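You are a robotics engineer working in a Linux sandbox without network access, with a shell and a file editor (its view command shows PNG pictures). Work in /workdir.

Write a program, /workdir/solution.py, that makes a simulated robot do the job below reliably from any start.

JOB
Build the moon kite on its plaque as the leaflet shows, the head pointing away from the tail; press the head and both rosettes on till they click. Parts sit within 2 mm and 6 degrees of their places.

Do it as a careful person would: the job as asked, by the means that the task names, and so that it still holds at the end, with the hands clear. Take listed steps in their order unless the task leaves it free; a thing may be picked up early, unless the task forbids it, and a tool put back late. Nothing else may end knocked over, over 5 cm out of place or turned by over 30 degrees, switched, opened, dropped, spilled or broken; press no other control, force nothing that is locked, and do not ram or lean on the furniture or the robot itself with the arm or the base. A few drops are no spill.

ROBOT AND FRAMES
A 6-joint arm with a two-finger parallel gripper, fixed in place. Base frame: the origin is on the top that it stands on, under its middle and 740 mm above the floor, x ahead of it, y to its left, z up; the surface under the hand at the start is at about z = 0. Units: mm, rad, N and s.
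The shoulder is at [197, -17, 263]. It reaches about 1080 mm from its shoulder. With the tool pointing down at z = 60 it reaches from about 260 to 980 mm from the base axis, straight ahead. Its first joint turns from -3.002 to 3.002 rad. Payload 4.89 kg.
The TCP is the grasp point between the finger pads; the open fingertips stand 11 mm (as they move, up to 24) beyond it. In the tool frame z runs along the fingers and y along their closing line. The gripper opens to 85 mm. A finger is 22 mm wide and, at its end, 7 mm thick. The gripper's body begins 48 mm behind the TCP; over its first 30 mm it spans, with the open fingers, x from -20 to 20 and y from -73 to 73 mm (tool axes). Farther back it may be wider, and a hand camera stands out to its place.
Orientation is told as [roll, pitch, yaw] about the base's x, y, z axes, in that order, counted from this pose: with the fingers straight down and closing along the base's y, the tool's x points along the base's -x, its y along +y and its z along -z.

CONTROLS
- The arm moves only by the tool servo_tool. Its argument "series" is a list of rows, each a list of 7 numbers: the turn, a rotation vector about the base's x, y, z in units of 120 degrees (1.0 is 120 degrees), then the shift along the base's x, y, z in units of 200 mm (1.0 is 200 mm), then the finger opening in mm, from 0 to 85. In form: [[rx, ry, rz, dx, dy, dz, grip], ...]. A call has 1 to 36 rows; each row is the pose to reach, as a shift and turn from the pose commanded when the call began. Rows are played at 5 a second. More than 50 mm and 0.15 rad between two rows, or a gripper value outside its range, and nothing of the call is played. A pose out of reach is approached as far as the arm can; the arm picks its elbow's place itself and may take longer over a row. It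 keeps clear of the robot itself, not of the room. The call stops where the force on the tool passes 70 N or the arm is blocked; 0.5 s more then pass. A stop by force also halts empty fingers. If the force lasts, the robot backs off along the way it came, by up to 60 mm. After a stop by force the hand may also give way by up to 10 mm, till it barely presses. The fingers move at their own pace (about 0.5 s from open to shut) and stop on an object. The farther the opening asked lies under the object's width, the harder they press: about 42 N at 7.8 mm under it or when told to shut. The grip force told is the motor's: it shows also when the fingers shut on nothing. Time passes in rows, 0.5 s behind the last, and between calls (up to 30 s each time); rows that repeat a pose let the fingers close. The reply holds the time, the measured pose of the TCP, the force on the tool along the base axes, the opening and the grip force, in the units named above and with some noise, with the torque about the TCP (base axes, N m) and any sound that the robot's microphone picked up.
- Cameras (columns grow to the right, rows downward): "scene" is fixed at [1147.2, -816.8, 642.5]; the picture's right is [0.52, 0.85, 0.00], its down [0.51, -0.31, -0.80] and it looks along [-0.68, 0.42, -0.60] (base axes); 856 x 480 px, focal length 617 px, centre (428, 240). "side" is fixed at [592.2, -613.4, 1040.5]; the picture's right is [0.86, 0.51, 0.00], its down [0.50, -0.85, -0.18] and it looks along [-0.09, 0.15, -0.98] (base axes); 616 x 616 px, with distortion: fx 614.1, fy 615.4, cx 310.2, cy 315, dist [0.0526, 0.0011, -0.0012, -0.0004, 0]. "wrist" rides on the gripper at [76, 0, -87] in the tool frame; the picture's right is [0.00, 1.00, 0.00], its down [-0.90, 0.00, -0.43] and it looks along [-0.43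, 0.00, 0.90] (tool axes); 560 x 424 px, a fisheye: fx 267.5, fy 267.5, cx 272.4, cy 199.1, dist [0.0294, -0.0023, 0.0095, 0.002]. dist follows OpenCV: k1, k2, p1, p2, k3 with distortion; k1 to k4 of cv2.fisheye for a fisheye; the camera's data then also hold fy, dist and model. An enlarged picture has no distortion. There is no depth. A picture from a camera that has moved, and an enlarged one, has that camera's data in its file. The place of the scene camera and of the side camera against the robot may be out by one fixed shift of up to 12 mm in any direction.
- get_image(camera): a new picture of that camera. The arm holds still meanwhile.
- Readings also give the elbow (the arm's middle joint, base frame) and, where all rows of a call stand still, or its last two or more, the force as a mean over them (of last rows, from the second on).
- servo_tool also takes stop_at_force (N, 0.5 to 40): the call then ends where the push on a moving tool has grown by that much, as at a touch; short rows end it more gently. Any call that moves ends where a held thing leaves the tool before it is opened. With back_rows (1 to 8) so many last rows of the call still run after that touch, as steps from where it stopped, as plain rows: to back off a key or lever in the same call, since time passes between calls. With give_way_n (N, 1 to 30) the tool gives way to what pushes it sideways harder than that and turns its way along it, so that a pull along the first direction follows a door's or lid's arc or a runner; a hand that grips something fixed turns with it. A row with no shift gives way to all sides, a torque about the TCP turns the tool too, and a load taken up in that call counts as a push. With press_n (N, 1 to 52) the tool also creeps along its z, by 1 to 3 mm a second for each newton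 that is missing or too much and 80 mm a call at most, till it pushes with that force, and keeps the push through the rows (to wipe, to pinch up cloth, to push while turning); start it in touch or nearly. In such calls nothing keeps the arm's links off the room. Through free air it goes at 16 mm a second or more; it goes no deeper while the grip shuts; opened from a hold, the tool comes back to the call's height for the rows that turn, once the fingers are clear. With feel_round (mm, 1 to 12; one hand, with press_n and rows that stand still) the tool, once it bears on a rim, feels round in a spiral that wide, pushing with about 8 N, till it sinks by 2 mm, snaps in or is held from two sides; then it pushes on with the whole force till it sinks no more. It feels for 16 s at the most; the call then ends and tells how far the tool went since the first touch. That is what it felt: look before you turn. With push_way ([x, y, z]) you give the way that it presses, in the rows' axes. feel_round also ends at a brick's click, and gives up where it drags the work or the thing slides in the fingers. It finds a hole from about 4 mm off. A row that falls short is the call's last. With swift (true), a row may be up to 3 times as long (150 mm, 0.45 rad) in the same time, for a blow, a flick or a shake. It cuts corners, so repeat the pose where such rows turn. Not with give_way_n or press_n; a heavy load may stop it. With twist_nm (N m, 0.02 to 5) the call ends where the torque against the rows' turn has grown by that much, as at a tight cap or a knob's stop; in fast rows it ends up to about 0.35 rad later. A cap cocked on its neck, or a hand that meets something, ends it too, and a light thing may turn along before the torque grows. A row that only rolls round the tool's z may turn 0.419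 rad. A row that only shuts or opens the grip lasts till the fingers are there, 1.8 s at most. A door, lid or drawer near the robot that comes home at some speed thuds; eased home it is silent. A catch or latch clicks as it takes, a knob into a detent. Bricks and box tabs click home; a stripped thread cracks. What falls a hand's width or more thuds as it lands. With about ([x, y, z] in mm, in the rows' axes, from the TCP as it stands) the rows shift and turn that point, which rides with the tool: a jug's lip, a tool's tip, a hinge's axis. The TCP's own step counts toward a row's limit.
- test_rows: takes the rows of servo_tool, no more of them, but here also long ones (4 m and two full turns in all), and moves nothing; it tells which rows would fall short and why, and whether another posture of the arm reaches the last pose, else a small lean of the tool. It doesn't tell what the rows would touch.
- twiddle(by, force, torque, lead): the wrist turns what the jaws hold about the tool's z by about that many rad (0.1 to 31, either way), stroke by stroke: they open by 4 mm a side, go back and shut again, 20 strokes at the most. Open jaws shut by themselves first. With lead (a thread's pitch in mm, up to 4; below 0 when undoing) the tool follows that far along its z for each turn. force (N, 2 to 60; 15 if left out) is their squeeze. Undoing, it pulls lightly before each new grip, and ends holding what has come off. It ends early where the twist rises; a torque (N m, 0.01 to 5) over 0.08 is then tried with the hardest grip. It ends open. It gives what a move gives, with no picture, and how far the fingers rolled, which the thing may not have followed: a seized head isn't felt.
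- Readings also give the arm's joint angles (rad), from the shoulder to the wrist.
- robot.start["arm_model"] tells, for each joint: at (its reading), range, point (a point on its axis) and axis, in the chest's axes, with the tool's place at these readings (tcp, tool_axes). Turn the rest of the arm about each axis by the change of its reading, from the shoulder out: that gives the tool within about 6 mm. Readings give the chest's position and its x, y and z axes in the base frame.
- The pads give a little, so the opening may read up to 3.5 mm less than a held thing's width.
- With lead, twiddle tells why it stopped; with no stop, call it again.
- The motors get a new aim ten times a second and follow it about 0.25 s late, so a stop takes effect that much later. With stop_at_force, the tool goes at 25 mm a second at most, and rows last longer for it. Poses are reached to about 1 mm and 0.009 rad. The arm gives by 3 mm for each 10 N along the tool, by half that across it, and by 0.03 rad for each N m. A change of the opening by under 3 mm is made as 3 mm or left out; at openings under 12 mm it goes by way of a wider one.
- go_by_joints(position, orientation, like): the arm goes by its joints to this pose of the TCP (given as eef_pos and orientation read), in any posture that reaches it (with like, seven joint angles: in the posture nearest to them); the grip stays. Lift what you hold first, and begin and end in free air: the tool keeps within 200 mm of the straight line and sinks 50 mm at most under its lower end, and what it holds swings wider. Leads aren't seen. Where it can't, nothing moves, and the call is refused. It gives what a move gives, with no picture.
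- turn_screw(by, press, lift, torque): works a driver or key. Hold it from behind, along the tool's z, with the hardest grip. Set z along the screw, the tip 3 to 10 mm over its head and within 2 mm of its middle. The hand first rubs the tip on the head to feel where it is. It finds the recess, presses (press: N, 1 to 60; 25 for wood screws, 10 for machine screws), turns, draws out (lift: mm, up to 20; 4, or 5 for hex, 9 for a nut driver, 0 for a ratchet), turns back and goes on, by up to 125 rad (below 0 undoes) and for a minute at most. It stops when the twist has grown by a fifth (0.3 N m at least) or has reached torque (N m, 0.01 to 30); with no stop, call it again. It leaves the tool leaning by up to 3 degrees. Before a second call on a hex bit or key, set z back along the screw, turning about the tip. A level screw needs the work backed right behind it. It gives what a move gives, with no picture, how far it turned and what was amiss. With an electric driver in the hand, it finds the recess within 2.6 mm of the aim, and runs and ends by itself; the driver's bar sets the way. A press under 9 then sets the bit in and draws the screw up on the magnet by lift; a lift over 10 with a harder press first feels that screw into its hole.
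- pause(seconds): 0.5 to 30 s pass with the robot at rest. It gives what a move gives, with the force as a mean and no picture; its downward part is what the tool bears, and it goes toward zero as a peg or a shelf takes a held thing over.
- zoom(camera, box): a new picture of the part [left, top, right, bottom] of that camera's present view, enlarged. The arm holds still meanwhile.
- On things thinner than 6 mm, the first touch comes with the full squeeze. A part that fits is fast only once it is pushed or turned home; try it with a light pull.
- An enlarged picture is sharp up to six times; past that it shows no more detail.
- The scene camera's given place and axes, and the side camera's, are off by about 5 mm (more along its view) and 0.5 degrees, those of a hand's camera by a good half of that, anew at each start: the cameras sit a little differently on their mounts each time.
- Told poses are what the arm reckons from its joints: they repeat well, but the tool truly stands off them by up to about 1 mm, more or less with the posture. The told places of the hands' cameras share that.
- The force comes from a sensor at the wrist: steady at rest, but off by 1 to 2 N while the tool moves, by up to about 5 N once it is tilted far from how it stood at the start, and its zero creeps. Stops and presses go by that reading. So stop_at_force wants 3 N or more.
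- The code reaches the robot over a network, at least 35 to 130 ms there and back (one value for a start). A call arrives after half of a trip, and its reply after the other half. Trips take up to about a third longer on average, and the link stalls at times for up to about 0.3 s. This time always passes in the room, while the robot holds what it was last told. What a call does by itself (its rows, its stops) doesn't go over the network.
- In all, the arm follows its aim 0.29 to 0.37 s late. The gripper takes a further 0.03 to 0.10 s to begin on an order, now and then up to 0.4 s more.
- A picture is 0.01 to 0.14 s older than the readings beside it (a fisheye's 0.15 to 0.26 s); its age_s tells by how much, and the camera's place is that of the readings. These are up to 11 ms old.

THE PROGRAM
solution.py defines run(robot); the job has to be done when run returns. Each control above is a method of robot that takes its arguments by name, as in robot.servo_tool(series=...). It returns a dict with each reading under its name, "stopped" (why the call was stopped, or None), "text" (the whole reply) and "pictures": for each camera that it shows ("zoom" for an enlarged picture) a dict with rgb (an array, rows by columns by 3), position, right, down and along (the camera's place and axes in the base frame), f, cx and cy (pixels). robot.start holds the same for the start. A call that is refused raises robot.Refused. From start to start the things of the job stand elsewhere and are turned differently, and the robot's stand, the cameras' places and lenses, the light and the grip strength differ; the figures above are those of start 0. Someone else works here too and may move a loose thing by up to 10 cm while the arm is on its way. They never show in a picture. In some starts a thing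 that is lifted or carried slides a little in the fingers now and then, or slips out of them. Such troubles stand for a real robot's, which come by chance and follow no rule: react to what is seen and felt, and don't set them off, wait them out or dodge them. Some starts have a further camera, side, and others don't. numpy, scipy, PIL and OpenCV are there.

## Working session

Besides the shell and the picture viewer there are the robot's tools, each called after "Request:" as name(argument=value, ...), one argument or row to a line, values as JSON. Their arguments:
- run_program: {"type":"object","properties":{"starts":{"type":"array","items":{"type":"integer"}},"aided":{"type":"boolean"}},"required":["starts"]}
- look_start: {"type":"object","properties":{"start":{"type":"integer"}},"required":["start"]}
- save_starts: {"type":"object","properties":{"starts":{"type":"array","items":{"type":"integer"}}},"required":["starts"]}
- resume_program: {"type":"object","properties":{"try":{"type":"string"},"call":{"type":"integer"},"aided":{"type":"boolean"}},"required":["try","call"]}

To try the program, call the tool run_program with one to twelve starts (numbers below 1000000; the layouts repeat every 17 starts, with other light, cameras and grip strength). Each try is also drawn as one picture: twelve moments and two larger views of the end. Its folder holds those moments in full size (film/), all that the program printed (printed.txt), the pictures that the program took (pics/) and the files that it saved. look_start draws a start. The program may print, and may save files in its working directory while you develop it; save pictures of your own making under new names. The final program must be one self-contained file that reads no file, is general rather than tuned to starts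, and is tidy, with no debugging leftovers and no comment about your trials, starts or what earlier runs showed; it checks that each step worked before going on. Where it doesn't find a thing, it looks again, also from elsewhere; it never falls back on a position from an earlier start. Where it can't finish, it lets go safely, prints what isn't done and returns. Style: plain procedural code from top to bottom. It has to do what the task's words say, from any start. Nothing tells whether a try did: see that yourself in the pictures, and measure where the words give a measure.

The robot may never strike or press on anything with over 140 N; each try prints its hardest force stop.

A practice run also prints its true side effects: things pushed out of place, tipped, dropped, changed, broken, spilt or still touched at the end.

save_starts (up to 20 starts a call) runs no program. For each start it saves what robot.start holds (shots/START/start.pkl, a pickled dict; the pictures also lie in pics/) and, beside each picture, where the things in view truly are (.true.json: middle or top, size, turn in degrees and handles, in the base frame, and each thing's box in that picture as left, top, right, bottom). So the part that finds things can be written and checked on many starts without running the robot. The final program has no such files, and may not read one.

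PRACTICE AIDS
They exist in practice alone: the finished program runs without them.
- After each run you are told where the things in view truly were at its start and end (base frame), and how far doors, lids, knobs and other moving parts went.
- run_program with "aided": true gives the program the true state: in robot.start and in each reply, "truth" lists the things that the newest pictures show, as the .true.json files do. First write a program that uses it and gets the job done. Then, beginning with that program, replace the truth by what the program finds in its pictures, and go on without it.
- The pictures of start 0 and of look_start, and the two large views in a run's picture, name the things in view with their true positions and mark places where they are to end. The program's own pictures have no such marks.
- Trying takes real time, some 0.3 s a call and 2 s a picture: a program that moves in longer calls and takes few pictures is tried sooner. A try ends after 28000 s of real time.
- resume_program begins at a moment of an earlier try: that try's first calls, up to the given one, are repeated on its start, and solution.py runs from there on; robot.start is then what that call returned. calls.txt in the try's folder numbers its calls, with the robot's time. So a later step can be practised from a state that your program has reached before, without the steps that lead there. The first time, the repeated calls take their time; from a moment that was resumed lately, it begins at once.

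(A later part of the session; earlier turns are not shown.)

```bash
cd /workdir; sed -n 400,900p dev/kite.py
```

```text
def area_of(polygon):
    return cv2.contourArea(polygon.astype(np.float32))


def spot(view, thing, z, centre, half):
    """All matches of a thing in the view, within half of centre: scores and poses."""
    paint, height, polygons = thing["pattern"][0]
    found = []
    for points, area in patches(view, paint, z + height, centre, half, 2.5):
        middle = points.mean(0)
        if 0.25 < area / area_of(polygons[0]) < 5 and 150 < np.linalg.norm(middle[:2] - FIRST_AXIS[:2]) < 1080:
            found.append(match(view, thing, middle, z, np.ptp(points, axis=0).max() / 3 + 9))
    return found


def find_edges(view, thing, where, reach):
    """Looks for the thing's edges within reach (mm) of where they should be.

    Gives the model points whose edge was found, the normal of the plane through the
    camera and the edge as seen, and the number of points looked for."""
    eye = carry(np.linalg.inv(where), view["pose"][:3, 3])
    size = np.array(view["rgb"].shape[1::-1])
    points, planes, sought = [np.zeros((0, 3))], [np.zeros((0, 3))], 0
    for line in thing["edges"]:
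        if line["outside"] == "any" and reach > 1.2:
            continue
        normal, tangent = line["normals"], np.cross(UP, line["normals"])
        core = line["points"] - line["bevel"] * (normal + UP)
        across = unit(np.cross(tangent, eye - core))
        point = core + line["bevel"] * across
        pixel = project(view, carry(where, point))
        keep = (line["side"] * (((eye - point) * normal).sum(1)) >= 0) & ((pixel > 5) & (pixel < size - 6)).all(1)
        if not keep.any():
            continue
        point, across, tangent = point[keep], across[keep], tangent[keep]
        sought += len(point)
        step = 0.5 * np.linalg.norm(eye - point, axis=1).mean() / view["f"]
        offsets = np.arange(-int(reach / step) - 10, int(reach / step) + 11) * step
        rays = point[:, None] + across[:, None] * offsets[None, :, None]
        colours = colours_at(view, project(view, carry(where, rays)))
        slope = np.linalg.norm(gaussian_filter1d(colours, 1.8, axis=1, order=1), axis=2)
        smooth = gaussian_filter1d(colours, 1.0, axis=1)
        inside = painted(smooth, line["inside"], 0.55)
        outside = painted(smooth, line["outside"], 0.55) if line["outside"] else ~inside
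        if line["side"] and line["outside"] != "any":
            outside &= smooth.max(2) > (0.15 if line["outside"] else 0.3)
        gap = int(np.clip(1.0 / step, 2, 5))
        fits = np.roll(inside, gap, axis=1) & np.roll(outside, -gap, axis=1) & (np.abs(offsets) <= reach + step)
        peak = (slope >= np.roll(slope, 1, axis=1)) & (slope >= np.roll(slope, -1, axis=1)) & (slope > 0.015)
        merit = slope * (fits & peak) * (1 - 0.3 * np.abs(offsets) / (reach + step))
        rows = np.flatnonzero(merit.max(1) > 0)
        at = merit[rows].argmax(1)
        left, top, right = (slope[rows, at + d] for d in (-1, 0, 1))
        offset = offsets[at] + step * 0.5 * (left - right) / (left - 2 * top + right - 1e-9)
        seen = point[rows] + across[rows] * offset[:, None]
        points.append(point[rows])
        planes.append(unit(np.cross(tangent[rows], eye - seen)) @ where[:3, :3].T)
    return np.vstack(points), np.vstack(planes), sought


def solve(jacobian, misses, strayed, spread, scale):
    """The step that best cancels the misses (mm), with little weight on outliers."""
    step = np.zeros(len(spread))
    for _ in range(8):
        weights = 1 / (1 + ((misses + jacobian @ step) / scale) ** 2) / 0.3 ** 2
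        normal = jacobian.T @ (jacobian * weights[:, None]) + np.diag(spread ** -2.0)
        step = -np.linalg.solve(normal, jacobian.T @ (weights * misses) + strayed / spread ** 2)
    return step


def fit(view, thing, guess, spread, reach=4.0):
    """Fits a thing's edges to the view: its pose, and the share of its edges that were seen there."""
    where, eye = guess, view["pose"][:3, 3]
    for within in (reach, reach, reach / 2, reach / 4 + 0.3, 0.8, 0.6):
        points, planes, sought = find_edges(view, thing, where, within)
        misses = ((carry(where, points) - eye) * planes).sum(1)
        local = planes @ where[:3, :3]
        step = solve(np.c_[local, np.cross(points, local)], misses, untwist(between(guess, where)), spread, within / 4)
        where = where @ twist(step)
    close = 0.2 + 0.4 * np.linalg.norm(eye - where[:3, 3]) / view["f"]
    count = (np.abs(((carry(where, points) - eye) * planes).sum(1)) < close).sum()
    return where, count / max(sought, 100)


def calibrate(job, views):
    """Fits the error of the hand camera's mount and the plaque's pose to views from several sides."""
    spread = np.r_[[3.0] * 3, [0.007] * 3, 20, 20, 0.2]
    job["plaque"] = levelled(job["plaque"], 0)
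    for within in (9, 7, 5, 3, 2, 1.2, 0.8, 0.8):
        rows, misses = [], []
        for view in views:
            view["pose"] = view["told"] @ job["mount_error"]
            points, planes, _ = find_edges(view, job["kite"], job["plaque"], within)
            rays = carry(job["plaque"], points) - view["pose"][:3, 3]
            in_camera, in_plaque = planes @ view["pose"][:3, :3], planes @ job["plaque"][:3, :3]
            rows.append(np.c_[-in_camera, -np.cross(rays @ view["pose"][:3, :3], in_camera),
                              in_plaque[:, :2], np.cross(points, in_plaque)[:, 2]])
            misses.append((rays * planes).sum(1))
        strayed = np.r_[untwist(job["mount_error"]), 0, 0, 0]
        step = solve(np.vstack(rows), np.concatenate(misses), strayed, spread, within / 4)
        job["mount_error"] = job["mount_error"] @ twist(step[:6])
        job["plaque"] = job["plaque"] @ pose((step[6], step[7], 0), step[8])
    return all((np.abs(miss) < 0.5).sum() > 120 for miss in misses)


def leaflet_points(x, y, yaw, across, up):
    """Points of the leaning sheet whose foot has its middle at x, y."""
    back = up * np.cos(LEAFLET_LEAN)
    return np.stack(np.broadcast_arrays(x + across * np.cos(yaw) - back * np.sin(yaw),
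                                        y + across * np.sin(yaw) + back * np.cos(yaw), up * np.sin(LEAFLET_LEAN)), -1)


def find_leaflet(views, plaque):
    """The pose of the leaflet's sheet (x across, y up along it), found by its pictures; or None."""
    middles = np.array(LEAFLET_PICTURES, float)
    inner = [(-24, -16), (24, -20), (-22, 20), (26, 14)]
    outer = [(-46, 0), (46, 0), (-10, -40), (10, -42)]
    marks = np.vstack([middles + offset for offset in inner + outer])
    signs = np.repeat([1.0] * len(inner) + [-1.0] * len(outer), len(middles))
    inks = []
    for view in views:
        ink = (np.ptp(view["rgb"], axis=2) > 0.15 * view["rgb"].max(2)) & (view["rgb"].max(2) > 0.2)
        inks.append(ink.astype(np.float32))

    def best_of(places, blur):
        points = leaflet_points(*places.T[:, :, None], *marks.T)
        score = 0
        for view, ink in zip(views, inks):
            pixels = project(view, points)
            score = score + map_coordinates(cv2.GaussianBlur(ink, (0, 0), blur), [pixels[..., 1], pixels[..., 0]], order=1)
        score = score @ signs / (len(views) * len(marks) / 2)
        return score.max(), places[score.argmax()]

    coarse = []
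    for yaw in np.radians(np.arange(0, 360, 5)):
        across, away = (grid.ravel() for grid in np.meshgrid(np.arange(-200, 201, 16), np.arange(125, 330, 14)))
        feet = carry(pose(plaque[:3, 3], yaw), np.c_[across, away, 0 * away])
        coarse.append(best_of(np.c_[feet[:, :2], np.full(len(feet), yaw)], 3.0))
    score, place = max(coarse, key=lambda item: item[0])
    lattice = np.stack(np.meshgrid(*[np.arange(-4, 5)] * 3), -1).reshape(-1, 3)
    for steps in ((4, 4, 0.02), (1.5, 1.5, 0.006)):
        score, place = best_of(place + lattice * steps, 2.5)
    return pose((place[0], place[1], 0), place[2], roll=LEAFLET_LEAN) if score > 0.12 else None


# ---------------------------------------------------------------- the arm

def fingertip(opening):
    """How far the fingertips stand beyond the TCP."""
    return float(np.interp(opening, [0, 16, 28, 40, 55, 70, 85], [24.0, 24.4, 23.9, 22.6, 20.2, 16.4, 11.2]))


def heading(hand):
    """The first joint's angle for this pose of the hand."""
    x, y, _ = carry(hand, HAND_LENGTH * UP) - FIRST_AXIS
    return np.arctan2(y, x) - np.arcsin(min(WRIST_OFFSET / np.hypot(x, y), 1.0))


def arm_balls(hand):
    """Centres and radii of balls that fill the arm at this pose, and how far it is from its limits."""
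    turn = heading(hand)
    ahead, left = np.array([np.cos(turn), np.sin(turn), 0]), np.array([-np.sin(turn), np.cos(turn), 0])
    wrist = carry(hand, HAND_LENGTH * UP)
    knuckle = wrist - WRIST_LINK * unit(np.cross(left, hand[:3, 2]))
    out, up = (knuckle - FIRST_AXIS) @ ahead, knuckle[2] - FIRST_AXIS[2]
    span = np.hypot(out, up)
    slack = min(span - 150, UPPER_ARM + FOREARM - 8 - span, knuckle[2] - 120, 200 * (3.0 - abs(wrap(turn - yaw_of(hand)))))
    bend = np.arccos(np.clip((UPPER_ARM ** 2 + span ** 2 - FOREARM ** 2) / (2 * UPPER_ARM * span), -1, 1))
    rise = np.arctan2(up, out) + bend
    along, across = np.cos(rise) * ahead + np.sin(rise) * UP, np.sin(rise) * ahead - np.cos(rise) * UP
    elbow = FIRST_AXIS + UPPER_ARM * along
    ring = arc(0, 0, 1, 0, 360)[::2]
    links = [(FIRST_AXIS + 190 * left + 54 * ring @ [along, across], 15),
             (FIRST_AXIS + 180 * left + np.clip(78 * ring, -55, 55) @ [along, across], 15),
             (FIRST_AXIS + 160 * left + np.clip(78 * ring, -55, 55) @ [along, across], 15),
             (np.linspace(FIRST_AXIS, elbow, 18) + 138 * left, 56),
             (FIRST_AXIS + np.outer([100, 120, 140], left), 70),
             (np.linspace(elbow, knuckle - WRIST_OFFSET * left, 12), 50),
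             (np.linspace(knuckle - (WRIST_OFFSET + 20) * left, knuckle, 6), 50),
             (np.linspace(knuckle + 0.2 * (knuckle - wrist), wrist, 6), 50),
             (np.linspace(carry(hand, 90 * UP), carry(hand, (HAND_LENGTH + 20) * UP), 7), 48),
             (carry(hand, [(0, 0, 0), (0, 30, 10), (0, -30, 10), (0, 50, 55), (0, -50, 55)]), 28),
             (carry(hand, [(-78, 0, 100)]), 32)]
    return np.vstack([centres for centres, _ in links]), np.concatenate([[r] * len(c) for c, r in links]), slack


def gap_to_box(centres, radii, frame, low, high):
    local = carry(np.linalg.inv(frame), centres)
    return (np.linalg.norm(local - np.clip(local, low, high), axis=1) - radii).min()


def clearance(job, hand, kite=False):
    """How far the arm at this pose is from the leaflet and from its own limits; if asked, from the kite too."""
    centres, radii, gap = arm_balls(hand)
    if job["leaflet"] is not None:
        width, height = LEAFLET_SIZE
        gap = min(gap, gap_to_box(centres, radii + job["margin"], job["leaflet"], (-width / 2, 0, 0), (width / 2, height, 0)))
    if kite:
        gap = min(gap, gap_to_box(centres, radii, job["plaque"], (-105, -105, 0), (105, 105, 35)))
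    return gap


def tightness(gap):
    """A cost for the arm's clearance."""
    return 2 * max(0, 18 - gap) + 10 * max(0, 6 - gap) if gap > -3 else np.inf


def path(start, goal, hold, stride):
    """Poses along which what the hand holds goes straight, turning the way that the last joint allows."""
    hold = np.eye(4) if hold is None else hold
    first, last = (np.r_[frame[:3, 3], tilt_of(frame), yaw_of(frame)] for frame in (start @ hold, goal @ hold))
    turn = np.diff([heading(hand) + wrap(yaw_of(hand) - heading(hand)) for hand in (start, goal)])[0]
    change = last - first
    change[6] = turn + wrap(change[6] - turn)
    rows = int(np.ceil(max(np.linalg.norm(change[:3]) / stride, np.linalg.norm(change[3:]) / 0.12, 1)))
    strides = np.r_[0.5, np.ones(rows - 1), 0.5] if rows > 2 else np.ones(rows)
    way = first + np.outer(np.cumsum(strides) / strides.sum(), change)
    return [twist(values[:6]) @ pose(yaw=values[6]) @ np.linalg.inv(hold) for values in way]


def route_clearance(job, stations, hold):
    hands = [hand for start, goal in zip(stations, stations[1:]) for hand in path(start, goal, hold, 40)]
    return min(clearance(job, hand) for hand in hands)


def measured(reply):
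    roll, pitch, yaw = reply["orientation"]
    return pose(reply["eef_pos"], yaw, pitch, roll)


def play(job, poses, openings=None, **options):
    """Plays poses as one call, and keeps track of the commanded pose and of what was heard."""
    origin, rows = job["hand"], []
    for hand, opening in zip(poses, openings or [job["opening"]] * len(poses)):
        turn = Rotation.from_matrix(hand[:3, :3] @ origin[:3, :3].T).as_rotvec()
        rows.append([float(value) for value in (*turn / np.radians(120), *(hand - origin)[:3, 3] / 200, opening)])
    reply = job["reply"] = job["robot"].servo_tool(series=rows, **options)
    job["clicked"] |= any(sound in str(reply.get("heard")) for sound in ("snap", "click"))
    job["hand"] = poses[-1]
    astray = untwist(between(poses[-1], measured(reply)))
    free = np.linalg.norm(reply["ft_force"]) < 3
    if reply["stopped"] or (free and np.linalg.norm(astray[:3]) > 4):
        job["hand"], job["readings"] = measured(reply), 1
    elif free and len(poses) > 2 and np.allclose(poses[-1], poses[-3]):
        job["readings"] += 1
        job["hand"] = poses[-1] @ twist(astray / job["readings"])
    return reply


def move(job, goal, stride=45.0, settle=0, **options):
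    """Moves straight to goal, easing in and out. False if the arm was stopped on its way.

    A blocked arm goes back, and keeps farther from the leaflet from then on."""
    start = job["hand"]
    poses = path(start, goal, job["hold"], stride) + [goal] * settle
    while poses:
        count = 36 if len(poses) <= 22 + settle else 20
        stopped = play(job, poses[:count], **options)["stopped"]
        if stopped and "blocked" in stopped:
            play(job, path(job["hand"], start, job["hold"], 20)[:6])
            job["margin"] += 12
            if job["margin"] > 30:
                raise Trouble("the arm is blocked")
        if stopped:
            return False
        poses = poses[count:]
    return True


def set_fingers(job, opening):
    """Opens the fingers, or shuts them gently step by step. Gives their width."""
    opening = float(np.clip(opening, 0, 85))
    openings = list(np.arange(job["opening"] - 4, max(opening + 6, 12), -4)) + [opening] * 3
    job["opening"] = opening
    return play(job, [job["hand"]] * len(openings), openings)["grip_width"]


def at_height(hand, z):
    return raised(hand, z - hand[2, 3])


def travel(job, goal, settle=2):
    """Takes the hand to goal: straight if that is clear, or else by way of the plaque or over the leaflet."""
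    start, low = job["hand"], CARRY_Z + 30
    first, last = (at_height(hand, max(hand[2, 3], low)) for hand in (start, goal))
    routes = [[first, last]]
    if job["plaque"] is not None:
        routes.append([first] + [over_plaque(job, max(low, hand[2, 3]), yaw_of(hand)) for hand in (first, last)] + [last])
    routes.append([first] + [at_height(hand, max(hand[2, 3], SURVEY_Z)) for hand in (first, last)] + [last])
    enough = min(15, clearance(job, first) - 1, clearance(job, last) - 1)
    route = max(routes, key=lambda stations: min(enough, route_clearance(job, stations, job["hold"])))
    for station in route:
        if not any(np.allclose(station, other, atol=0.01) for other in (job["hand"], goal)) and not move(job, station):
            return False
    return move(job, goal, settle=settle)


def over_plaque(job, z, yaw=None):
    """The upright hand over the plaque's middle, turned as little as the joints allow."""
    hand = pose((*job["plaque"][:2, 3], z))
    turn = np.clip(wrap((yaw_of(job["hand"]) if yaw is None else yaw) - heading(hand)), -2.8, 2.8)
    return hand @ pose(yaw=heading(hand) + turn)


# ---------------------------------------------------------------- looking round

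def survey(job, centre):
    """Looks all round from high over centre, and through the fixed cameras."""
    views = []
    for turn in sorted((-1.3, 0.7, 2.5), key=lambda turn: turn * np.sign(wrap(heading(job["hand"]) - yaw_of(job["hand"])))):
        hand = pose((centre[0], centre[1], SURVEY_Z))
        travel(job, hand @ pose(yaw=heading(hand) + turn))
        views.append(take(job, "wrist"))
    job["survey"] = views + [take(job, camera) for camera in job["fixed_cameras"]]
    job["emptied"] = []


def lookouts(job):
    """Places, clear of the leaflet, from which the hand camera sees all that the arm can reach."""
    hands = [pose((*FIRST_AXIS[:2], SURVEY_Z), turn) @ pose((560, 0, 0)) for turn in (-0.6, -1.2, 0.0, 0.7)]
    return [hand[:2, 3] for hand in hands
            if job["leaflet"] is None or route_clearance(job, [over_plaque(job, SURVEY_Z), hand], None) > 20]


def measure_plaque(job):
    """Measures the plaque from three sides, calibrating the hand camera on it. False if it is not there."""
    high = look_at(job, job["kite"], job["plaque"], 80)
    score, guess = match(high, job["kite"], job["plaque"][:2, 3], 0, 130)
    if score < 0.45:
        return False
    job["plaque"] = fit(high, job["kite"], guess, ON_TABLE, 6)[0]
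    job["leaflet"] = find_leaflet(job["survey"][:3], job["plaque"])
    views = [high]
    for side in (1.0, -1.0):
        yaw = heading(job["hand"]) + side * np.sign(wrap(yaw_of(high["hand"]) - heading(job["hand"])))
        travel(job, over_plaque(job, 150, yaw) @ pose((0, 45 * side, 0)))
        views.append(look_at(job, job["kite"], job["plaque"], 10))
    if not calibrate(job, views):
        job["mount_error"] = np.eye(4)
        return False
    for view in job["survey"][:3]:
        view["pose"] = view["told"] @ job["mount_error"]
    job["leaflet"] = find_leaflet(job["survey"][:3], job["plaque"])
    return True


def find_plaque(job):
    """Looks for the plaque through the fixed cameras, then from the lookouts, and measures it."""
    move(job, at_height(job["hand"], max(SURVEY_Z, job["hand"][2, 3])))
    job["survey"] = [take(job, camera) for camera in job["fixed_cameras"]]
    for lookout in [None] + lookouts(job):
        if lookout is not None:
            survey(job, lookout)
        found = [hit for view in job["survey"] for hit in spot(view, job["kite"], 0, FIRST_AXIS, 1000) if hit[0] > 0.4]
        if found:
            job["plaque"] = max(found, key=lambda hit: hit[0])[1]
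            survey(job, job["plaque"][:2, 3])
            if measure_plaque(job):
                return
    raise Trouble("the plaque was not found")


def support(view, thing, where):
    """How many edge points are seen at this pose, along or across the thing, whichever are fewer."""
    facing = np.abs(find_edges(view, thing, where, 0.6)[1] @ where[:3, :3])
    return min((facing[:, 0] > facing[:, 1]).sum(), (facing[:, 0] < facing[:, 1]).sum())


def track_plaque(job, search=False):
    """Measures the plaque from where the hand is; with search, also if it has been moved. False if it is not seen."""
    view, kite, guess = take(job, "wrist"), job["kite"], levelled(job["plaque"], 0)
    fits = [fit(view, kite, guess, ON_TABLE, 3)[0]]
    if search:
        guess = match(view, kite, guess[:2, 3], 0, 130, yaw_of(guess) + np.radians(np.arange(-46, 47, 2)))[1]
        fits.append(fit(view, kite, guess, ON_TABLE, 7)[0])
    where = max(fits, key=lambda each: support(view, kite, each))
    if support(view, kite, where) < (75 if job["done"] else 45):
        return False
    job["plaque"] = where
    return True


def locate_plaque(job):
    """Measures the plaque from well above it."""
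    for z in (150, 210, 270, SURVEY_Z):
        travel(job, over_plaque(job, z), settle=3)
        if track_plaque(job, search=True):
            return
    raise Trouble("the plaque was lost from sight")


def is_taken(job, view, part, where):
    """Whether a match shows a picture on the leaflet or a part that is already on the kite."""
    eye, point = view["pose"][:3, 3], where[:3, 3]
    if job["leaflet"] is not None:
        near, far = carry(np.linalg.inv(job["leaflet"]), [eye, point])
        across, up, _ = near + (far - near) * near[2] / (near[2] - far[2])
        if near[2] * far[2] < 0 and abs(across) < LEAFLET_SIZE[0] / 2 and 0 < up < LEAFLET_SIZE[1]:
            return True
    placed = [(job["plaque"] @ other["seat"])[:3, 3] for other in job["done"] if other["name"] == part["name"]]
    return any(np.linalg.norm(np.cross(place - eye, unit(point - eye))) < 15 for place in placed)


def sightings(job, part):
    """Where two or more views of the last survey show this part, the surest place first."""
    z = part["height"] + (0 if part["clicks"] else RACK_Z)
    found = [(score * (1.0 if "hand" in view else 0.7), where) for view in job["survey"]
             for score, where in spot(view, part, z, job["plaque"][:2, 3], 650)
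             if score > 0.22 and not is_taken(job, view, part, where)]
    found.sort(key=lambda hit: -hit[0])
    emptied = [where for name, where in job["emptied"] if name == part["name"]]
    places = []
    while found:
        first = found[0][1]
        scores = [score for score, where in found if apart(where, first) < 25]
        if len(scores) > 1 and all(apart(first, other) > 20 for other in emptied):
            places.append((sum(scores), first))
        found = [(score, where) for score, where in found if apart(where, first) >= 25]
    return [where for _, where in sorted(places, key=lambda place: -place[0])]


def face_up(view, part, where):
    """Whether the part's print shows at this pose."""
    points, _, sought = find_edges(view, {"edges": part["edges"][:1]}, where, 0.6)
    return len(points) > 0.3 * sought


def measure_part(job, view, part, near, half):
    """The pose of a loose part within half of near, in a view from close by; None if it is not there face up."""
    best = (None, 0.45)
    for z in np.r_[near[2, 3], part["height"] + np.array([0, 18, 30, 42])]:
        for score, guess in spot(view, part, z, near[:2, 3], half + np.abs(part["outline"]).max()):
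            if score > 0.3 and not is_taken(job, view, part, guess):
                where, share = fit(view, part, guess, ANY_WAY, 3 if part["clicks"] else 6)
                if face_up(view, part, where):
                    best = max(best, (where, share - apart(where, near) / 1000), key=lambda item: item[1])
        if best[1] > 0.6:
            break
    return best[0]


# ---------------------------------------------------------------- picking up

def room_round(views, centre, half, z, ground, own=None, speck=3):
    """A function that gives the distance of points from all that is not the ground's paint, or within the own points."""
    grid = plan_grid(centre, half, z, 1.0)
    clutter = np.ones(grid.shape[:2], bool)
    for view in views:
        pixels = project(view, grid)
        colours = cv2.GaussianBlur(colours_at(view, pixels), (0, 0), 1.0)
        clutter &= ~painted(colours, ground, 0.5)
        if own is not None:
            mask = np.zeros(view["rgb"].shape[:2], np.float32)
            cv2.fillConvexPoly(mask, cv2.convexHull(project(view, own).astype(np.int32)), 1.0)
            clutter &= colours_at({"rgb": mask}, pixels) == 0
    clutter = cv2.morphologyEx(clutter.astype(np.uint8), cv2.MORPH_OPEN, np.ones((speck, speck), np.uint8))
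    distance = cv2.distanceTransform(1 - clutter, cv2.DIST_L2, 5)

    def room(points):
        return map_coordinates(distance, (points[:, :2] - centre[:2] + half).T[::-1], order=1, mode="nearest")
    return room


def room_for_fingers(view, outline, where, height):
    """The room round a part with this outline and height, on the table or on the plaque's board."""
    own = np.vstack([np.c_[1.15 * outline, np.full(len(outline), z)] for z in (1, -height)])
    ground = "walnut" if where[2, 3] > height + 12 else "grey"
    return room_round([view], where[:2, 3], 60, where[2, 3] - height / 2, ground, carry(where, own))


def crowding(room, hand, width):
    """A cost for what is in the way of the open fingers."""
    across = width / 2 + np.array([1, 6, 11, 15])
    x, y = np.meshgrid(np.linspace(-11, 11, 7), np.r_[across, -across])
    gaps = room(carry(hand, np.c_[x.ravel(), y.ravel(), np.full(x.size, -fingertip(width))]))
    return 2 * max(0, 8 - gaps.min()) + 100 * (gaps < 1).mean()


def relief(job):
    """A function that gives the height of the plaque, and of what is on it, under points."""
    heights = np.max([top * filled([outline], 401, 1.0) for top, outline in job["kite"]["solids"]], axis=0)

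    def height(points):
        return map_coordinates(heights, carry(np.linalg.inv(job["plaque"]), points)[:, 1::-1].T + 200, order=0)
    return height


def overlap(height, tips, width, opening):
    """How deep the kite or the table reaches into fingers that shut from opening to width, with their tips at this pose."""
    points = []
    for thickness, above in FINGER:
        across = np.linspace(width / 2, opening / 2 + thickness + 1, 7)
        points.append(np.stack(np.meshgrid(np.linspace(-12.5, 12.5, 9), np.r_[across, -across], above), -1).reshape(-1, 3))
    points = carry(tips, np.vstack(points))
    return (height(points) - points[:, 2]).max()


def misses_like(job, hand):
    """How often the fingers have lately missed at a pose like this one."""
```

```bash
cd /workdir; sed -n 900,1491p dev/kite.py
```

```text
    """How often the fingers have lately missed at a pose like this one."""
    return sum(np.linalg.norm(carry(hand, -20 * UP) - carry(other, -20 * UP)) < 9
               and abs(np.sin(yaw_of(hand) - yaw_of(other))) < 0.4 for other in job["missed"])


def grip_pose(part, where, grip, lean):
    """The hand's pose for a grip on the part at where, with this lean about the closing line."""
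    x, y, turn, width = grip
    corner = 10 * abs(np.sin(lean))
    depth = min(11.0 if part["clicks"] else 6.5 + corner, max(carry(where, (x, y, 0))[2], 6) - 0.8)
    return where @ pose((x, y, 0), turn, lean) @ pose((0, 0, fingertip(width) - (depth - corner) / np.cos(lean)))


def seat_pose(job, part, where):
    """Where the part is to end; one that fits several ways round is turned from where as little as may be."""
    return turned_like(part, job["plaque"] @ part["seat"], where)


def carry_route(job, part, where, place):
    """Poses that take a part over a place, high enough to pass the pegs; wide turns are made over the plaque."""
    z = CARRY_Z + part["height"]
    stations = [at_height(where, max(z, where[2, 3])), at_height(place, z)]
    if abs(wrap(yaw_of(place) - yaw_of(where))) > 0.5:
        stations[1:1] = [pose((*job["plaque"][:2, 3], z), yaw_of(each)) for each in (where, place)]
    return stations


def plan_grip(job, part, where, view=None):
    """The grip that keeps the arm in reach and clear of things, from here to the kite; or None.

    Given a view of the part, the fingers keep clear of what lies round it, too.
    Gives the hand's pose in the part's frame, the width and the opening."""
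    height, plans = relief(job), []
    room = room_for_fingers(view, part["outline"], where, part["height"]) if view and part["clicks"] else None
    leans = np.radians([0, -8, 8, -15, 15] + ([-22, 22, -30, 30] if part["clicks"] else []))
    for grip, lean, (gap, cost) in itertools.product(part["grips"], leans, [(5 if part["clicks"] else 7, 0), (3, 15)]):
        hand, width = grip_pose(part, where, grip, lean), grip[3]
        cost += 40 * abs(lean) + 2 * abs(wrap(yaw_of(hand) - heading(hand) - 0.3)) + 0.7 * width
        cost += 40 + 0.7 * abs(grip[0]) if grip[0] else 0
        if view:
            short = overlap(height, hand @ pose((0, 0, -fingertip(width))), width, width + 2 * gap)
            cost += 50 * max(0, short - 1.5) + 80 * misses_like(job, hand) + (crowding(room, hand, width) if room else 0)
        plans.append((cost, hand, width, width + 2 * gap))
    place = seat_pose(job, part, where)
    route = carry_route(job, part, where, place) + [place]
    best = (np.inf, None)
    for cost, hand, width, opening in sorted(plans, key=lambda plan: plan[0]):
        if cost < best[0] and cost + tightness(clearance(job, hand)) < best[0]:
            hold = between(hand, where)
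            gap = route_clearance(job, [hand] + [each @ np.linalg.inv(hold) for each in route], hold)
            gap = min(gap, clearance(job, hand), clearance(job, raised(hand, 70)))
            best = min(best, (cost + tightness(gap), (between(where, hand), width, opening)), key=lambda item: item[0])
    return best[1]


def examine(job, part, where):
    """Looks for the part near where, from ever closer. Gives its pose and the grip for it, or None."""
    view = None
    for close in (False, True, True, True, True):
        plan = plan_grip(job, part, where, view)
        if plan is None:
            return None
        hand = where @ plan[0]
        job["opening"] = plan[2] if close else 85.0
        if not close or apart(hand, job["hand"]) > 6 or abs(wrap(yaw_of(hand) - yaw_of(job["hand"]))) > 0.3:
            travel(job, raised(hand, max(32 if close else 70, CARRY_Z + 30 - hand[2, 3])))
        if close:
            move(job, raised(hand, 32), settle=3)
        for margin in (12 if close else 45, 110):
            view = look_at(job, part, where, margin)
            seen = measure_part(job, view, part, where, margin + 10)
            if seen is not None:
                break
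        else:
            return None
        seen = turned_like(part, levelled(seen, seen[2, 3]) if seen[2, 2] > np.cos(0.04) else seen, where)
        shift, where = untwist(between(where, seen)), seen
        if close and np.linalg.norm(shift[:3]) < 6 and np.linalg.norm(shift[3:]) < 0.15:
            return where, plan
    return None


def grasp(job, where, plan):
    """Grips the part that lies at where. False if the fingers missed it."""
    hand, width = where @ plan[0], plan[1]
    move(job, hand @ pose((0, 0, 24)))
    if not move(job, hand, stride=4, stop_at_force=5):
        move(job, job["hand"] @ pose((0, 0, fingertip(width) - fingertip(job["opening"]) + 0.5)))
    if job["hand"][2, 3] - hand[2, 3] < 5 and abs(set_fingers(job, width - 12) - width) < 4:
        job["hold"], job["missed"] = between(measured(job["reply"]), where), []
        return True
    job["missed"].append(hand)
    set_fingers(job, plan[2])
    move(job, raised(job["hand"], 50))
    return False


def slide_clear(job, part, rim, ways):
    """Slides a hemmed-in part, under the tips of the shut fingers, to where it can be gripped. False if it was left.

    The rim is points round its top; the ways are frames on its top, each with the width there."""
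    height = relief(job)

    def cost(shift):
        depths = sorted(overlap(height, pose(shift) @ frame, width, width + 6) for frame, width in ways)
        barred = [(height(rim + share * shift) > rim[:, 2] - part["height"] + 2.5).mean() for share in (0.5, 1)]
        return (np.maximum(depths[:len(ways) // 4 + 1], -part["height"]).mean() + 50 * sum(barred) + 6 * (barred[1] > 0)
                + 0.03 * np.linalg.norm(shift))

    def snugness(tips):
        return max(overlap(height, tips, 0, 0), -3) + np.linalg.norm(tips[:3, 3] - rim.mean(0)) / 30

    shift = min(plan_grid((0, 0), 24, 0, 3).reshape(-1, 3), key=cost)
    frames = [pose(frame[:3, 3] + ahead * unit(shift), yaw_of(frame) + turn)
              for frame, _ in ways for ahead in (0, 3) for turn in (0, np.pi)]
    hands = [raised(tips, fingertip(0)) for tips in sorted(frames, key=snugness)]
    hand = next((hand for hand in hands if min(clearance(job, hand), clearance(job, pose(shift) @ hand)) > 8), None)
    if hand is None or not shift.any():
        return False
    job["opening"] = 0.0
    travel(job, raised(hand, 25))
    if not move(job, raised(hand, -4), stride=4, stop_at_force=4):
        move(job, raised(job["hand"], -1.5), settle=1)
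        move(job, pose(shift) @ job["hand"], stride=2, settle=2)
    move(job, raised(job["hand"], 40), stride=15)
    return True


def free_part(job, part, where, plan):
    """Slides the part clear if it is tucked under another, or the fingers have no room beside it. True if it did."""
    height, (grip, width, opening) = relief(job), plan
    rim = carry(where, edge(part["outline"], 0, None)["points"])
    short = overlap(height, where @ grip @ pose((0, 0, -fingertip(width))), width, opening)
    ways = [(where @ pose((x, y, 0), turn), width) for x, y, turn, width in part["grips"][::2]]
    return (short > 3 or (height(rim) > rim[:, 2] + 3).mean() > 0.01) and slide_clear(job, part, rim, ways)


def take_up(job, part, where):
    """Grips and lifts the part, if it lies face up near where. Gives where it lay, or None."""
    job["missed"] = []
    for attempt in range(7):
        found = examine(job, part, where) if len(job["missed"]) < (2 if part["clicks"] else 4) else None
        if found is None:
            break
        where, plan = found
        if attempt in (0, 1, 3, 5) and free_part(job, part, where, plan):
            continue
        if grasp(job, where, plan):
            move(job, raised(job["hand"], max(CARRY_Z + part["height"] - where[2, 3], 25)), stride=15)
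            job["emptied"].append((part["name"], where))
            return where
    return None


def fetch(job, part, hints):
    """Finds the part, first at the hinted places, and lifts it. Gives where it lay."""
    for centre in [None, job["plaque"][:2, 3], job["plaque"][:2, 3]] + lookouts(job):
        if centre is not None:
            survey(job, centre)
        places = sightings(job, part)[:3] + hints if centre is not None else hints + sightings(job, part)[:3]
        for where in places:
            lay = take_up(job, part, where)
            if lay is not None:
                return lay
        for where in places if part["clicks"] and centre is not None else []:
            where = put_right(job, part, where)
            lay = None if where is None else take_up(job, part, where)
            if lay is not None:
                return lay
    raise Trouble(f"the {part['name']} was not found, or could not be gripped")


# ---------------------------------------------------------------- righting a small part that has fallen

def camera_over(job, point):
    """Takes the hand camera straight over a point, turning the hand as little as may be. False if there is no room."""
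    hands = [pose((point[0], point[1], 130), yaw_of(job["hand"]) + turn) @ pose(job["mount"][:3, 3] * [-1, -1, 0])
             for turn in np.radians([0, 45, -45, 90, -90, 135, -135, 180])]
    hand = max(hands, key=lambda hand: min(clearance(job, hand), 25))
    return clearance(job, hand) > 8 and travel(job, hand)


def look_down(job, part, near):
    """The part's outline as seen from straight above, however it lies: the view, its middle and the outline; or None."""
    paint, middle = part["pattern"][0][0], near[:3, 3]
    for half, step in ((130, 1.5), (40, 0.7)):
        if not camera_over(job, middle):
            return None
        z = relief(job)(middle[None])[0] + part["height"]
        view = take(job, "wrist") if half > 40 else look_at(job, part, pose((middle[0], middle[1], z)), 25)
        found = [points for points, area in patches(view, paint, z, middle, half, step)
                 if 0.3 < area / area_of(part["outline"]) < 1.8 and not is_taken(job, view, part, pose(points.mean(0)))]
        if not found:
            return None
        points = min(found, key=lambda each: np.linalg.norm(each.mean(0) - middle))
        middle = points.mean(0)
    return view, pose(middle), (points - middle)[:, :2]


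def shows_print(view, where):
    return any(patches(view, "yellow", where[2, 3], where[:2, 3], 30, 0.7))


def pinches(where, points):
    """The ways to pinch a patch of points between opposite sides: a frame at the fingertips, and the width."""
    found = []
    for turn in np.radians(np.arange(0, 360, 6)):
        x, y = (points @ pose(yaw=turn)[:2, :2]).T
        sides = [x[np.abs(y - end) < 1.2] for end in (y.min(), y.max())]
        first, last = max(side.min() for side in sides), min(side.max() for side in sides)
        if first < last:
            found.append((where @ pose(yaw=turn) @ pose(((first + last) / 2, (y.min() + y.max()) / 2, 0)), np.ptp(y)))
    return found


def plan_pinch(job, room, ways, lean, lowest):
    """Of these ways to pinch, the one that goes deepest, has most room and is unlike the missed ones.

    Gives the hand's pose, the width and the opening; or None."""
    height, plans = relief(job), []
    for (frame, width), aside, gap in itertools.product(ways, (0, -3, 3, -6, 6), (6.5, 3)):
        tips = frame @ pose((aside, 0, 0))
        floor = max(overlap(height, at_height(tips, 0), width, width + 2 * gap), height(tips[None, :3, 3])[0])
        hand = at_height(tips, floor + lowest) @ pose(pitch=lean) @ pose((0, 0, fingertip(width)))
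        cost = 10 * floor + 2 * abs(aside) - 4 * gap + 0.3 * width + min(40, crowding(room, hand, width))
        cost += 40 * (misses_like(job, hand) > 0) + abs(wrap(yaw_of(hand) - heading(hand)))
        plans.append((cost, hand, width, width + 2 * gap))
    for _, hand, width, opening in sorted(plans, key=lambda plan: plan[0]):
        if min(clearance(job, hand), clearance(job, raised(hand, 70))) > 8:
            return hand, width, opening
    return None


def pinch(job, hand, width, opening):
    """Pinches what lies between the fingers at this pose, or as deep as they get, and lifts it. False if they missed."""
    job["opening"] = opening
    travel(job, raised(hand, 60))
    move(job, hand @ pose((0, 0, 25)), settle=2)
    if not move(job, hand, stride=4, stop_at_force=4):
        move(job, raised(job["hand"], 2))
    if abs(set_fingers(job, min(width, 24) - 14) - width) < 8 and holding(job):
        job["hold"], job["missed"] = pose((0, 0, -fingertip(width))), []
    else:
        job["missed"].append(hand)
        set_fingers(job, opening)
    move(job, at_height(job["hand"], CARRY_Z + 45), stride=15)
    return job["hold"] is not None


def way_to_lean(job, table, place, tilt):
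    """How the hand is best turned to be tilted over a place: the arm's clearance and the turned frame."""
    frames = [pose(place[:3, 3], heading(place) + turn) for turn in np.radians([0, -45, 45, -90, 90, -135, 135])]
    gaps = [min(40, clearance(job, raised(frame, 40)), clearance(job, frame @ tilt @ pose((0, 0, 40)), kite=True),
                table(carry(frame @ tilt, [(0, 0, 110)]))[0] - 15) for frame in frames]
    return max(gaps), frames[np.argmax(gaps)]


def bare_place(job, table):
    """A place on the bare table beside the plaque where the hand has room to lean; or None."""
    middle, tilts = job["plaque"][:3, 3], (pose(pitch=STROKE[1]), pose(roll=ROLL), pose(roll=-ROLL))
    points = plan_grid(middle, 320, 0, 20).reshape(-1, 3)
    points = points[table(points) > 50]
    if job["leaflet"] is not None:
        points = points[carry(np.linalg.inv(job["leaflet"]), points)[:, 2] > 120]
    costs = np.linalg.norm(points - middle, axis=1) / 4 - np.minimum(table(points), 90)
    best = (np.inf, None)
    for cost, point in sorted(zip(costs, points), key=lambda item: item[0]):
        place = pose(point, heading(pose(point)))
        gap = min(way_to_lean(job, table, place, tilt)[0] for tilt in tilts) if cost < best[0] else -1
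        if gap > 5:
            gap = min(gap, route_clearance(job, [over_plaque(job, 110, yaw_of(place)), raised(place, 110)], None))
        if gap > 5:
            best = min(best, (cost + 8 * max(0, 22 - gap), place), key=lambda item: item[0])
    return best[1]


def lay_down(job, place, tilt):
    """Carries what is pinched to a place, tilts it, lowers it till it touches and lets go. Gives where it was left."""
    for frame in (at_height(place, held(job)[2, 3]), raised(place, 40), raised(place, 40) @ tilt):
        if holding(job):
            move(job, hand_for(job, frame), stride=25)
    if holding(job) and move(job, hand_for(job, raised(place, -2) @ tilt), stride=4, stop_at_force=4):
        raise Trouble("the table was not felt")
    left, job["hold"] = held(job), None
    move(job, raised(job["hand"], 1))
    set_fingers(job, job["reply"]["grip_width"] + 8)
    move(job, job["hand"] @ pose((0, 0, 35)), stride=8)
    move(job, raised(job["hand"], 60))
    return left


def printed_side(job, part, frame):
    """The way that the print faces of a part that lies on its side across this frame's y."""
    hands = [raised(frame, 80) @ pose(yaw=turn) for turn in (-np.pi / 2, np.pi / 2)]
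    travel(job, max(hands, key=lambda hand: clearance(job, hand)))
    view = look_at(job, part, frame, 20)
    return (view["pose"] - frame)[:3, 3] * (1 if shows_print(view, frame) else -1)


def put_right(job, part, near):
    """Takes a small part that has fallen to a bare place and turns it face up there. Gives where it is, or None.

    One that lies face down is tipped on its side; one on its side is tipped on its back."""
    table = room_round(job["survey"][:3], job["plaque"][:2, 3], 420, 0, "grey", speck=9)
    place, hemmed, job["missed"] = bare_place(job, table), False, []
    for _ in range(10):
        seen = look_down(job, part, near) if place is not None and len(job["missed"]) < 4 else None
        if seen is None:
            return None
        view, near, points = seen
        ways, lean, lowest, tilt, facing = pinches(near, points), 0.0, 1.5, pose(), None
        if hemmed and slide_clear(job, part, carry(near, np.c_[points, 0 * points[:, 0]]), ways[:len(ways) // 2]):
            hemmed = False
            continue
        widths = [width for _, width in ways]
        if apart(near, place) < 45 and min(widths) < 20:
            ways, lowest = [way for way in ways if way[1] < min(widths) + 1.5], 14.0
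            facing = printed_side(job, part, ways[0][0])
        elif apart(near, place) < 45:
            if shows_print(view, near):
                return near
            ways, lowest = [way for way in ways if way[1] > max(widths) - 1.5], 6.5
            lean, tilt = STROKE[0], pose(pitch=STROKE[1])
        plan = plan_pinch(job, room_for_fingers(view, points, near, part["height"]), ways, lean, lowest)
        if plan is None:
            return None
        if facing is not None:
            tilt = pose(roll=ROLL * np.sign(plan[0][:3, 1] @ facing))
        hemmed = not pinch(job, *plan)
        if not hemmed:
            near = lay_down(job, way_to_lean(job, table, place, tilt)[1], tilt)
    return None


# ---------------------------------------------------------------- putting on

def holding(job):
    return job["reply"]["grip_width"] > job["opening"] + 2.5


def push(job):
    return job["reply"]["ft_force"][2]


def held(job):
    return job["hand"] @ job["hold"]


def hand_for(job, where):
    """The hand's pose that brings the held part to this pose."""
    return where @ np.linalg.inv(job["hold"])


def see_in_hand(job, part):
    """Measures the held part, which may have slid. False if it is not seen."""
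    view, hold = look_at(job, part, held(job), 8), job["hold"]
    where, share = fit(view, part, view["hand"] @ hold, ANY_WAY, 3)
    for tilt in (0, 0.15, -0.15, 0.3, -0.3):
        if share > 0.5:
            break
        guess = view["hand"] @ pose(hold[:3, 3], pitch=tilt) @ pose(-hold[:3, 3]) @ hold
        yaws = yaw_of(guess) + np.radians(np.arange(-30, 31, 2))
        level = turned_like(part, match(view, part, guess[:2, 3], guess[2, 3], 20, yaws)[1], guess)
        guess = level @ between(levelled(guess, guess[2, 3]), guess)
        where, share = max((where, share), fit(view, part, guess, ANY_WAY, 6), key=lambda item: item[1])
    if share > 0.35:
        job["hold"] = between(view["hand"], where)
    return share > 0.35


def off_seat(job, part, where=None):
    """The shift and turn from its place of the part at where, or else in the hand."""
    where = measured(job["reply"]) @ job["hold"] if where is None else where
    return untwist(between(seat_pose(job, part, where), where))


def carry_to(job, part, place):
    """Carries the held part over a place. False if it slipped out."""
    for station in carry_route(job, part, held(job), place):
        if holding(job) and not np.allclose(station, held(job), atol=0.02):
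            move(job, hand_for(job, station), stride=25)
    return holding(job)


def line_up(job, part):
    """Brings the held part just over its pegs. False if that failed."""
    hover = part["peg"] + 4 + part["height"] - part["seat"][2, 3]
    located = False
    for _ in range(6):
        error = off_seat(job, part)
        if np.linalg.norm(error[:2]) > 8 or abs(error[5]) > 0.1:
            if not carry_to(job, part, seat_pose(job, part, held(job))):
                return False
        move(job, hand_for(job, raised(seat_pose(job, part, held(job)), hover)), stride=10, settle=3)
        if not holding(job):
            return False
        if not track_plaque(job) and not located:
            locate_plaque(job)
            located = True
            continue
        if not see_in_hand(job, part):
            return False
        error = off_seat(job, part)
        if np.linalg.norm(error[:2]) < 2 and np.linalg.norm(error[3:]) < 0.04:
            return True
    return False


def let_go(job):
    job["hold"] = None
    set_fingers(job, job["reply"]["grip_width"] + 12)
    move(job, raised(job["hand"], 30), stride=15)


def set_down(job, part, place):
    """Lays the held part down where it was taken from."""
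    if carry_to(job, part, place):
        move(job, hand_for(job, place), stride=5, stop_at_force=4)
    let_go(job)


def press(job, limit, floor):
    """Pushes down ever harder till a click, the force's limit or the hand's lowest height, then eases off.

    False if nothing bore the push."""
    for _ in range(14):
        if job["clicked"] or push(job) > limit - 2 or job["reply"]["eef_pos"][2] < floor:
            break
        if not move(job, raised(job["hand"], -np.clip(0.3 * (limit - push(job)), 0.8, 2.5)), stride=1.3, settle=2):
            break
    borne = push(job) > 8
    move(job, at_height(job["hand"], job["reply"]["eef_pos"][2]), stride=4, settle=1)
    return borne


def press_held(job, part, error):
    """Presses the held part on its peg. False if it has not gone far enough on to be let go."""
    if abs(error[5]) > 0.02 and not job["clicked"]:
        move(job, hand_for(job, held(job) @ pose(yaw=-error[5])), settle=2)
    borne = press(job, 28, job["reply"]["eef_pos"][2] - error[2] - 1.5)
    return job["clicked"] or (borne and see_in_hand(job, part) and off_seat(job, part)[2] < 7)


def put_on(job, part):
    """Lets the held part down on its pegs and lets go; one that clicks is pressed. False if that failed."""
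    for nudge in [(0, 0), (0, 0), (0.8, 0), (-0.8, 0), (0, 0.8), (0, -0.8)]:
        if not line_up(job, part):
            return False
        goal = pose((*nudge, 0)) @ hand_for(job, seat_pose(job, part, held(job)))
        start = at_height(goal, job["hand"][2, 3])
        move(job, start, settle=1)
        job["clicked"] = False
        move(job, raised(goal, -0.5), stride=2.5, settle=2, stop_at_force=8)
        if not holding(job):
            return False
        on = job["clicked"] and part["clicks"]
        if not on and see_in_hand(job, part):
            error = off_seat(job, part)
            if np.linalg.norm(error[:2]) < 2 and np.linalg.norm(error[3:]) < 0.1:
                on = press_held(job, part, error) if part["clicks"] else error[2] < 4.5
        if on:
            let_go(job)
            return True
        move(job, start, stride=5)
    return False


def inspect(job, part):
    """Looks at the part's place from above. Gives the pose of the part there, or None."""
    job["opening"] = 85.0
    for again in (False, True):
        above = (job["plaque"] @ part["seat"])[:3, 3] + 75 * UP
        travel(job, pose(above, yaw_of(over_plaque(job, 0))), settle=3)
        if track_plaque(job) or again:
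            break
        locate_plaque(job)
    place = job["plaque"] @ part["seat"]
    where, share = fit(look_at(job, part, place, 10), part, place, ANY_WAY, 4)
    return where if share > 0.35 else None


def in_place(job, part, where, high=2.2, turn=0.08):
    if where is None:
        return False
    error = off_seat(job, part, where)
    return np.linalg.norm(error[:2]) < 3 and error[2] < high and np.linalg.norm(error[3:5]) < 0.09 and abs(error[5]) < turn


def press_home(job, part):
    """Presses on the part with the tips of the shut fingers."""
    hand = pose((job["plaque"] @ part["seat"])[:3, 3] + fingertip(0) * UP, yaw_of(job["hand"]))
    job["opening"] = 0.0
    move(job, raised(hand, 16), settle=4)
    move(job, hand, stride=3, stop_at_force=8)
    press(job, 56, hand[2, 3] - 3)
    move(job, raised(job["hand"], 25), stride=15)


def straighten(job, part, where):
    """Turns a part that is fast on its peg to its proper heading."""
    place = job["plaque"] @ part["seat"]
    where = pose(place[:3, 3], yaw_of(where))
    plan = plan_grip(job, part, where)
    if plan is not None:
        job["opening"] = plan[2]
        travel(job, raised(where @ plan[0], 32))
        if grasp(job, where, plan):
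            move(job, hand_for(job, place), settle=3)
            let_go(job)


def make_fast(job, part, where):
    """Presses a part that stands on its peg till it clicks, and turns it straight. Gives its pose, or None."""
    for _ in range(2):
        if not job["clicked"] and in_place(job, part, where, high=8, turn=0.6):
            press_home(job, part)
            where = inspect(job, part)
    for _ in range(3):
        if in_place(job, part, where, turn=0.6) and not in_place(job, part, where):
            straighten(job, part, where)
            where = inspect(job, part)
    return where


def do_step(job, part, hints):
    """Fetches a part and puts it on, anew if it is dropped or does not sit right. True if that went smoothly."""
    for attempt in range(TRIES):
        lay = fetch(job, part, hints)
        try:
            on = put_on(job, part)
        except (Trouble, job["robot"].Refused):
            set_down(job, part, lay)
            raise
        if on:
            where = make_fast(job, part, inspect(job, part)) if part["clicks"] else inspect(job, part)
            if in_place(job, part, where):
                return attempt == 0
            if part["clicks"] and job["clicked"]:
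                print(f"The {part['name']} clicked, but was not seen to sit right.")
                return False
            hints = [job["plaque"] @ part["seat"] if where is None else where]
        elif holding(job):
            set_down(job, part, lay)
            hints = [lay]
        else:
            hints = [levelled(held(job), min(held(job)[2, 3], 30))]
            job["hold"] = None
    raise Trouble(f"the {part['name']} did not go on")


def count_done(job, parts):
    job["done"], job["kite"] = parts, functools.reduce(with_part, parts, make_plaque())


def build(job, parts):
    """Takes the steps in their order. A mishap with the wing may have unseated the tail, which lies loose till then."""
    for part in parts:
        smooth = do_step(job, part, [])
        count_done(job, job["done"] + [part])
        tail = parts[0]
        if part["name"] == "wing" and not smooth and not in_place(job, tail, inspect(job, tail)):
            count_done(job, [part])
            do_step(job, tail, [job["plaque"] @ tail["seat"]])
            count_done(job, [tail, part])


def withdraw(job):
    """Lays down what the hand still holds, and lifts the hand clear."""
    if job["hold"] is not None:
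        move(job, at_height(job["hand"], fingertip(0)), stride=5, stop_at_force=4)
        let_go(job)
    move(job, at_height(job["hand"], max(job["hand"][2, 3], 200)))


def run(robot):
    hand, parts = measured(robot.start), make_parts()
    job = {"robot": robot, "reply": robot.start, "hand": hand, "readings": 5, "opening": 85.0, "hold": None,
           "mount": between(hand, camera_pose(robot.start["pictures"]["wrist"])), "mount_error": np.eye(4),
           "fixed_cameras": [camera for camera in robot.start["pictures"] if camera != "wrist"], "white": {},
           "kite": make_plaque(), "plaque": None, "leaflet": None, "margin": 0.0, "survey": [], "done": [],
           "emptied": [], "missed": [], "clicked": False}
    try:
        find_plaque(job)
        build(job, parts)
        print("The kite is built.")
    except (Trouble, robot.Refused) as trouble:
        missing = [part["name"] for part in parts if not any(part is other for other in job["done"])]
        print(f"Stopped: {trouble}. Not on the kite: {', '.join(missing)}.")
    try:
        withdraw(job)
    except (Trouble, robot.Refused) as trouble:
        print(f"The hand was not lifted clear: {trouble}.")
```

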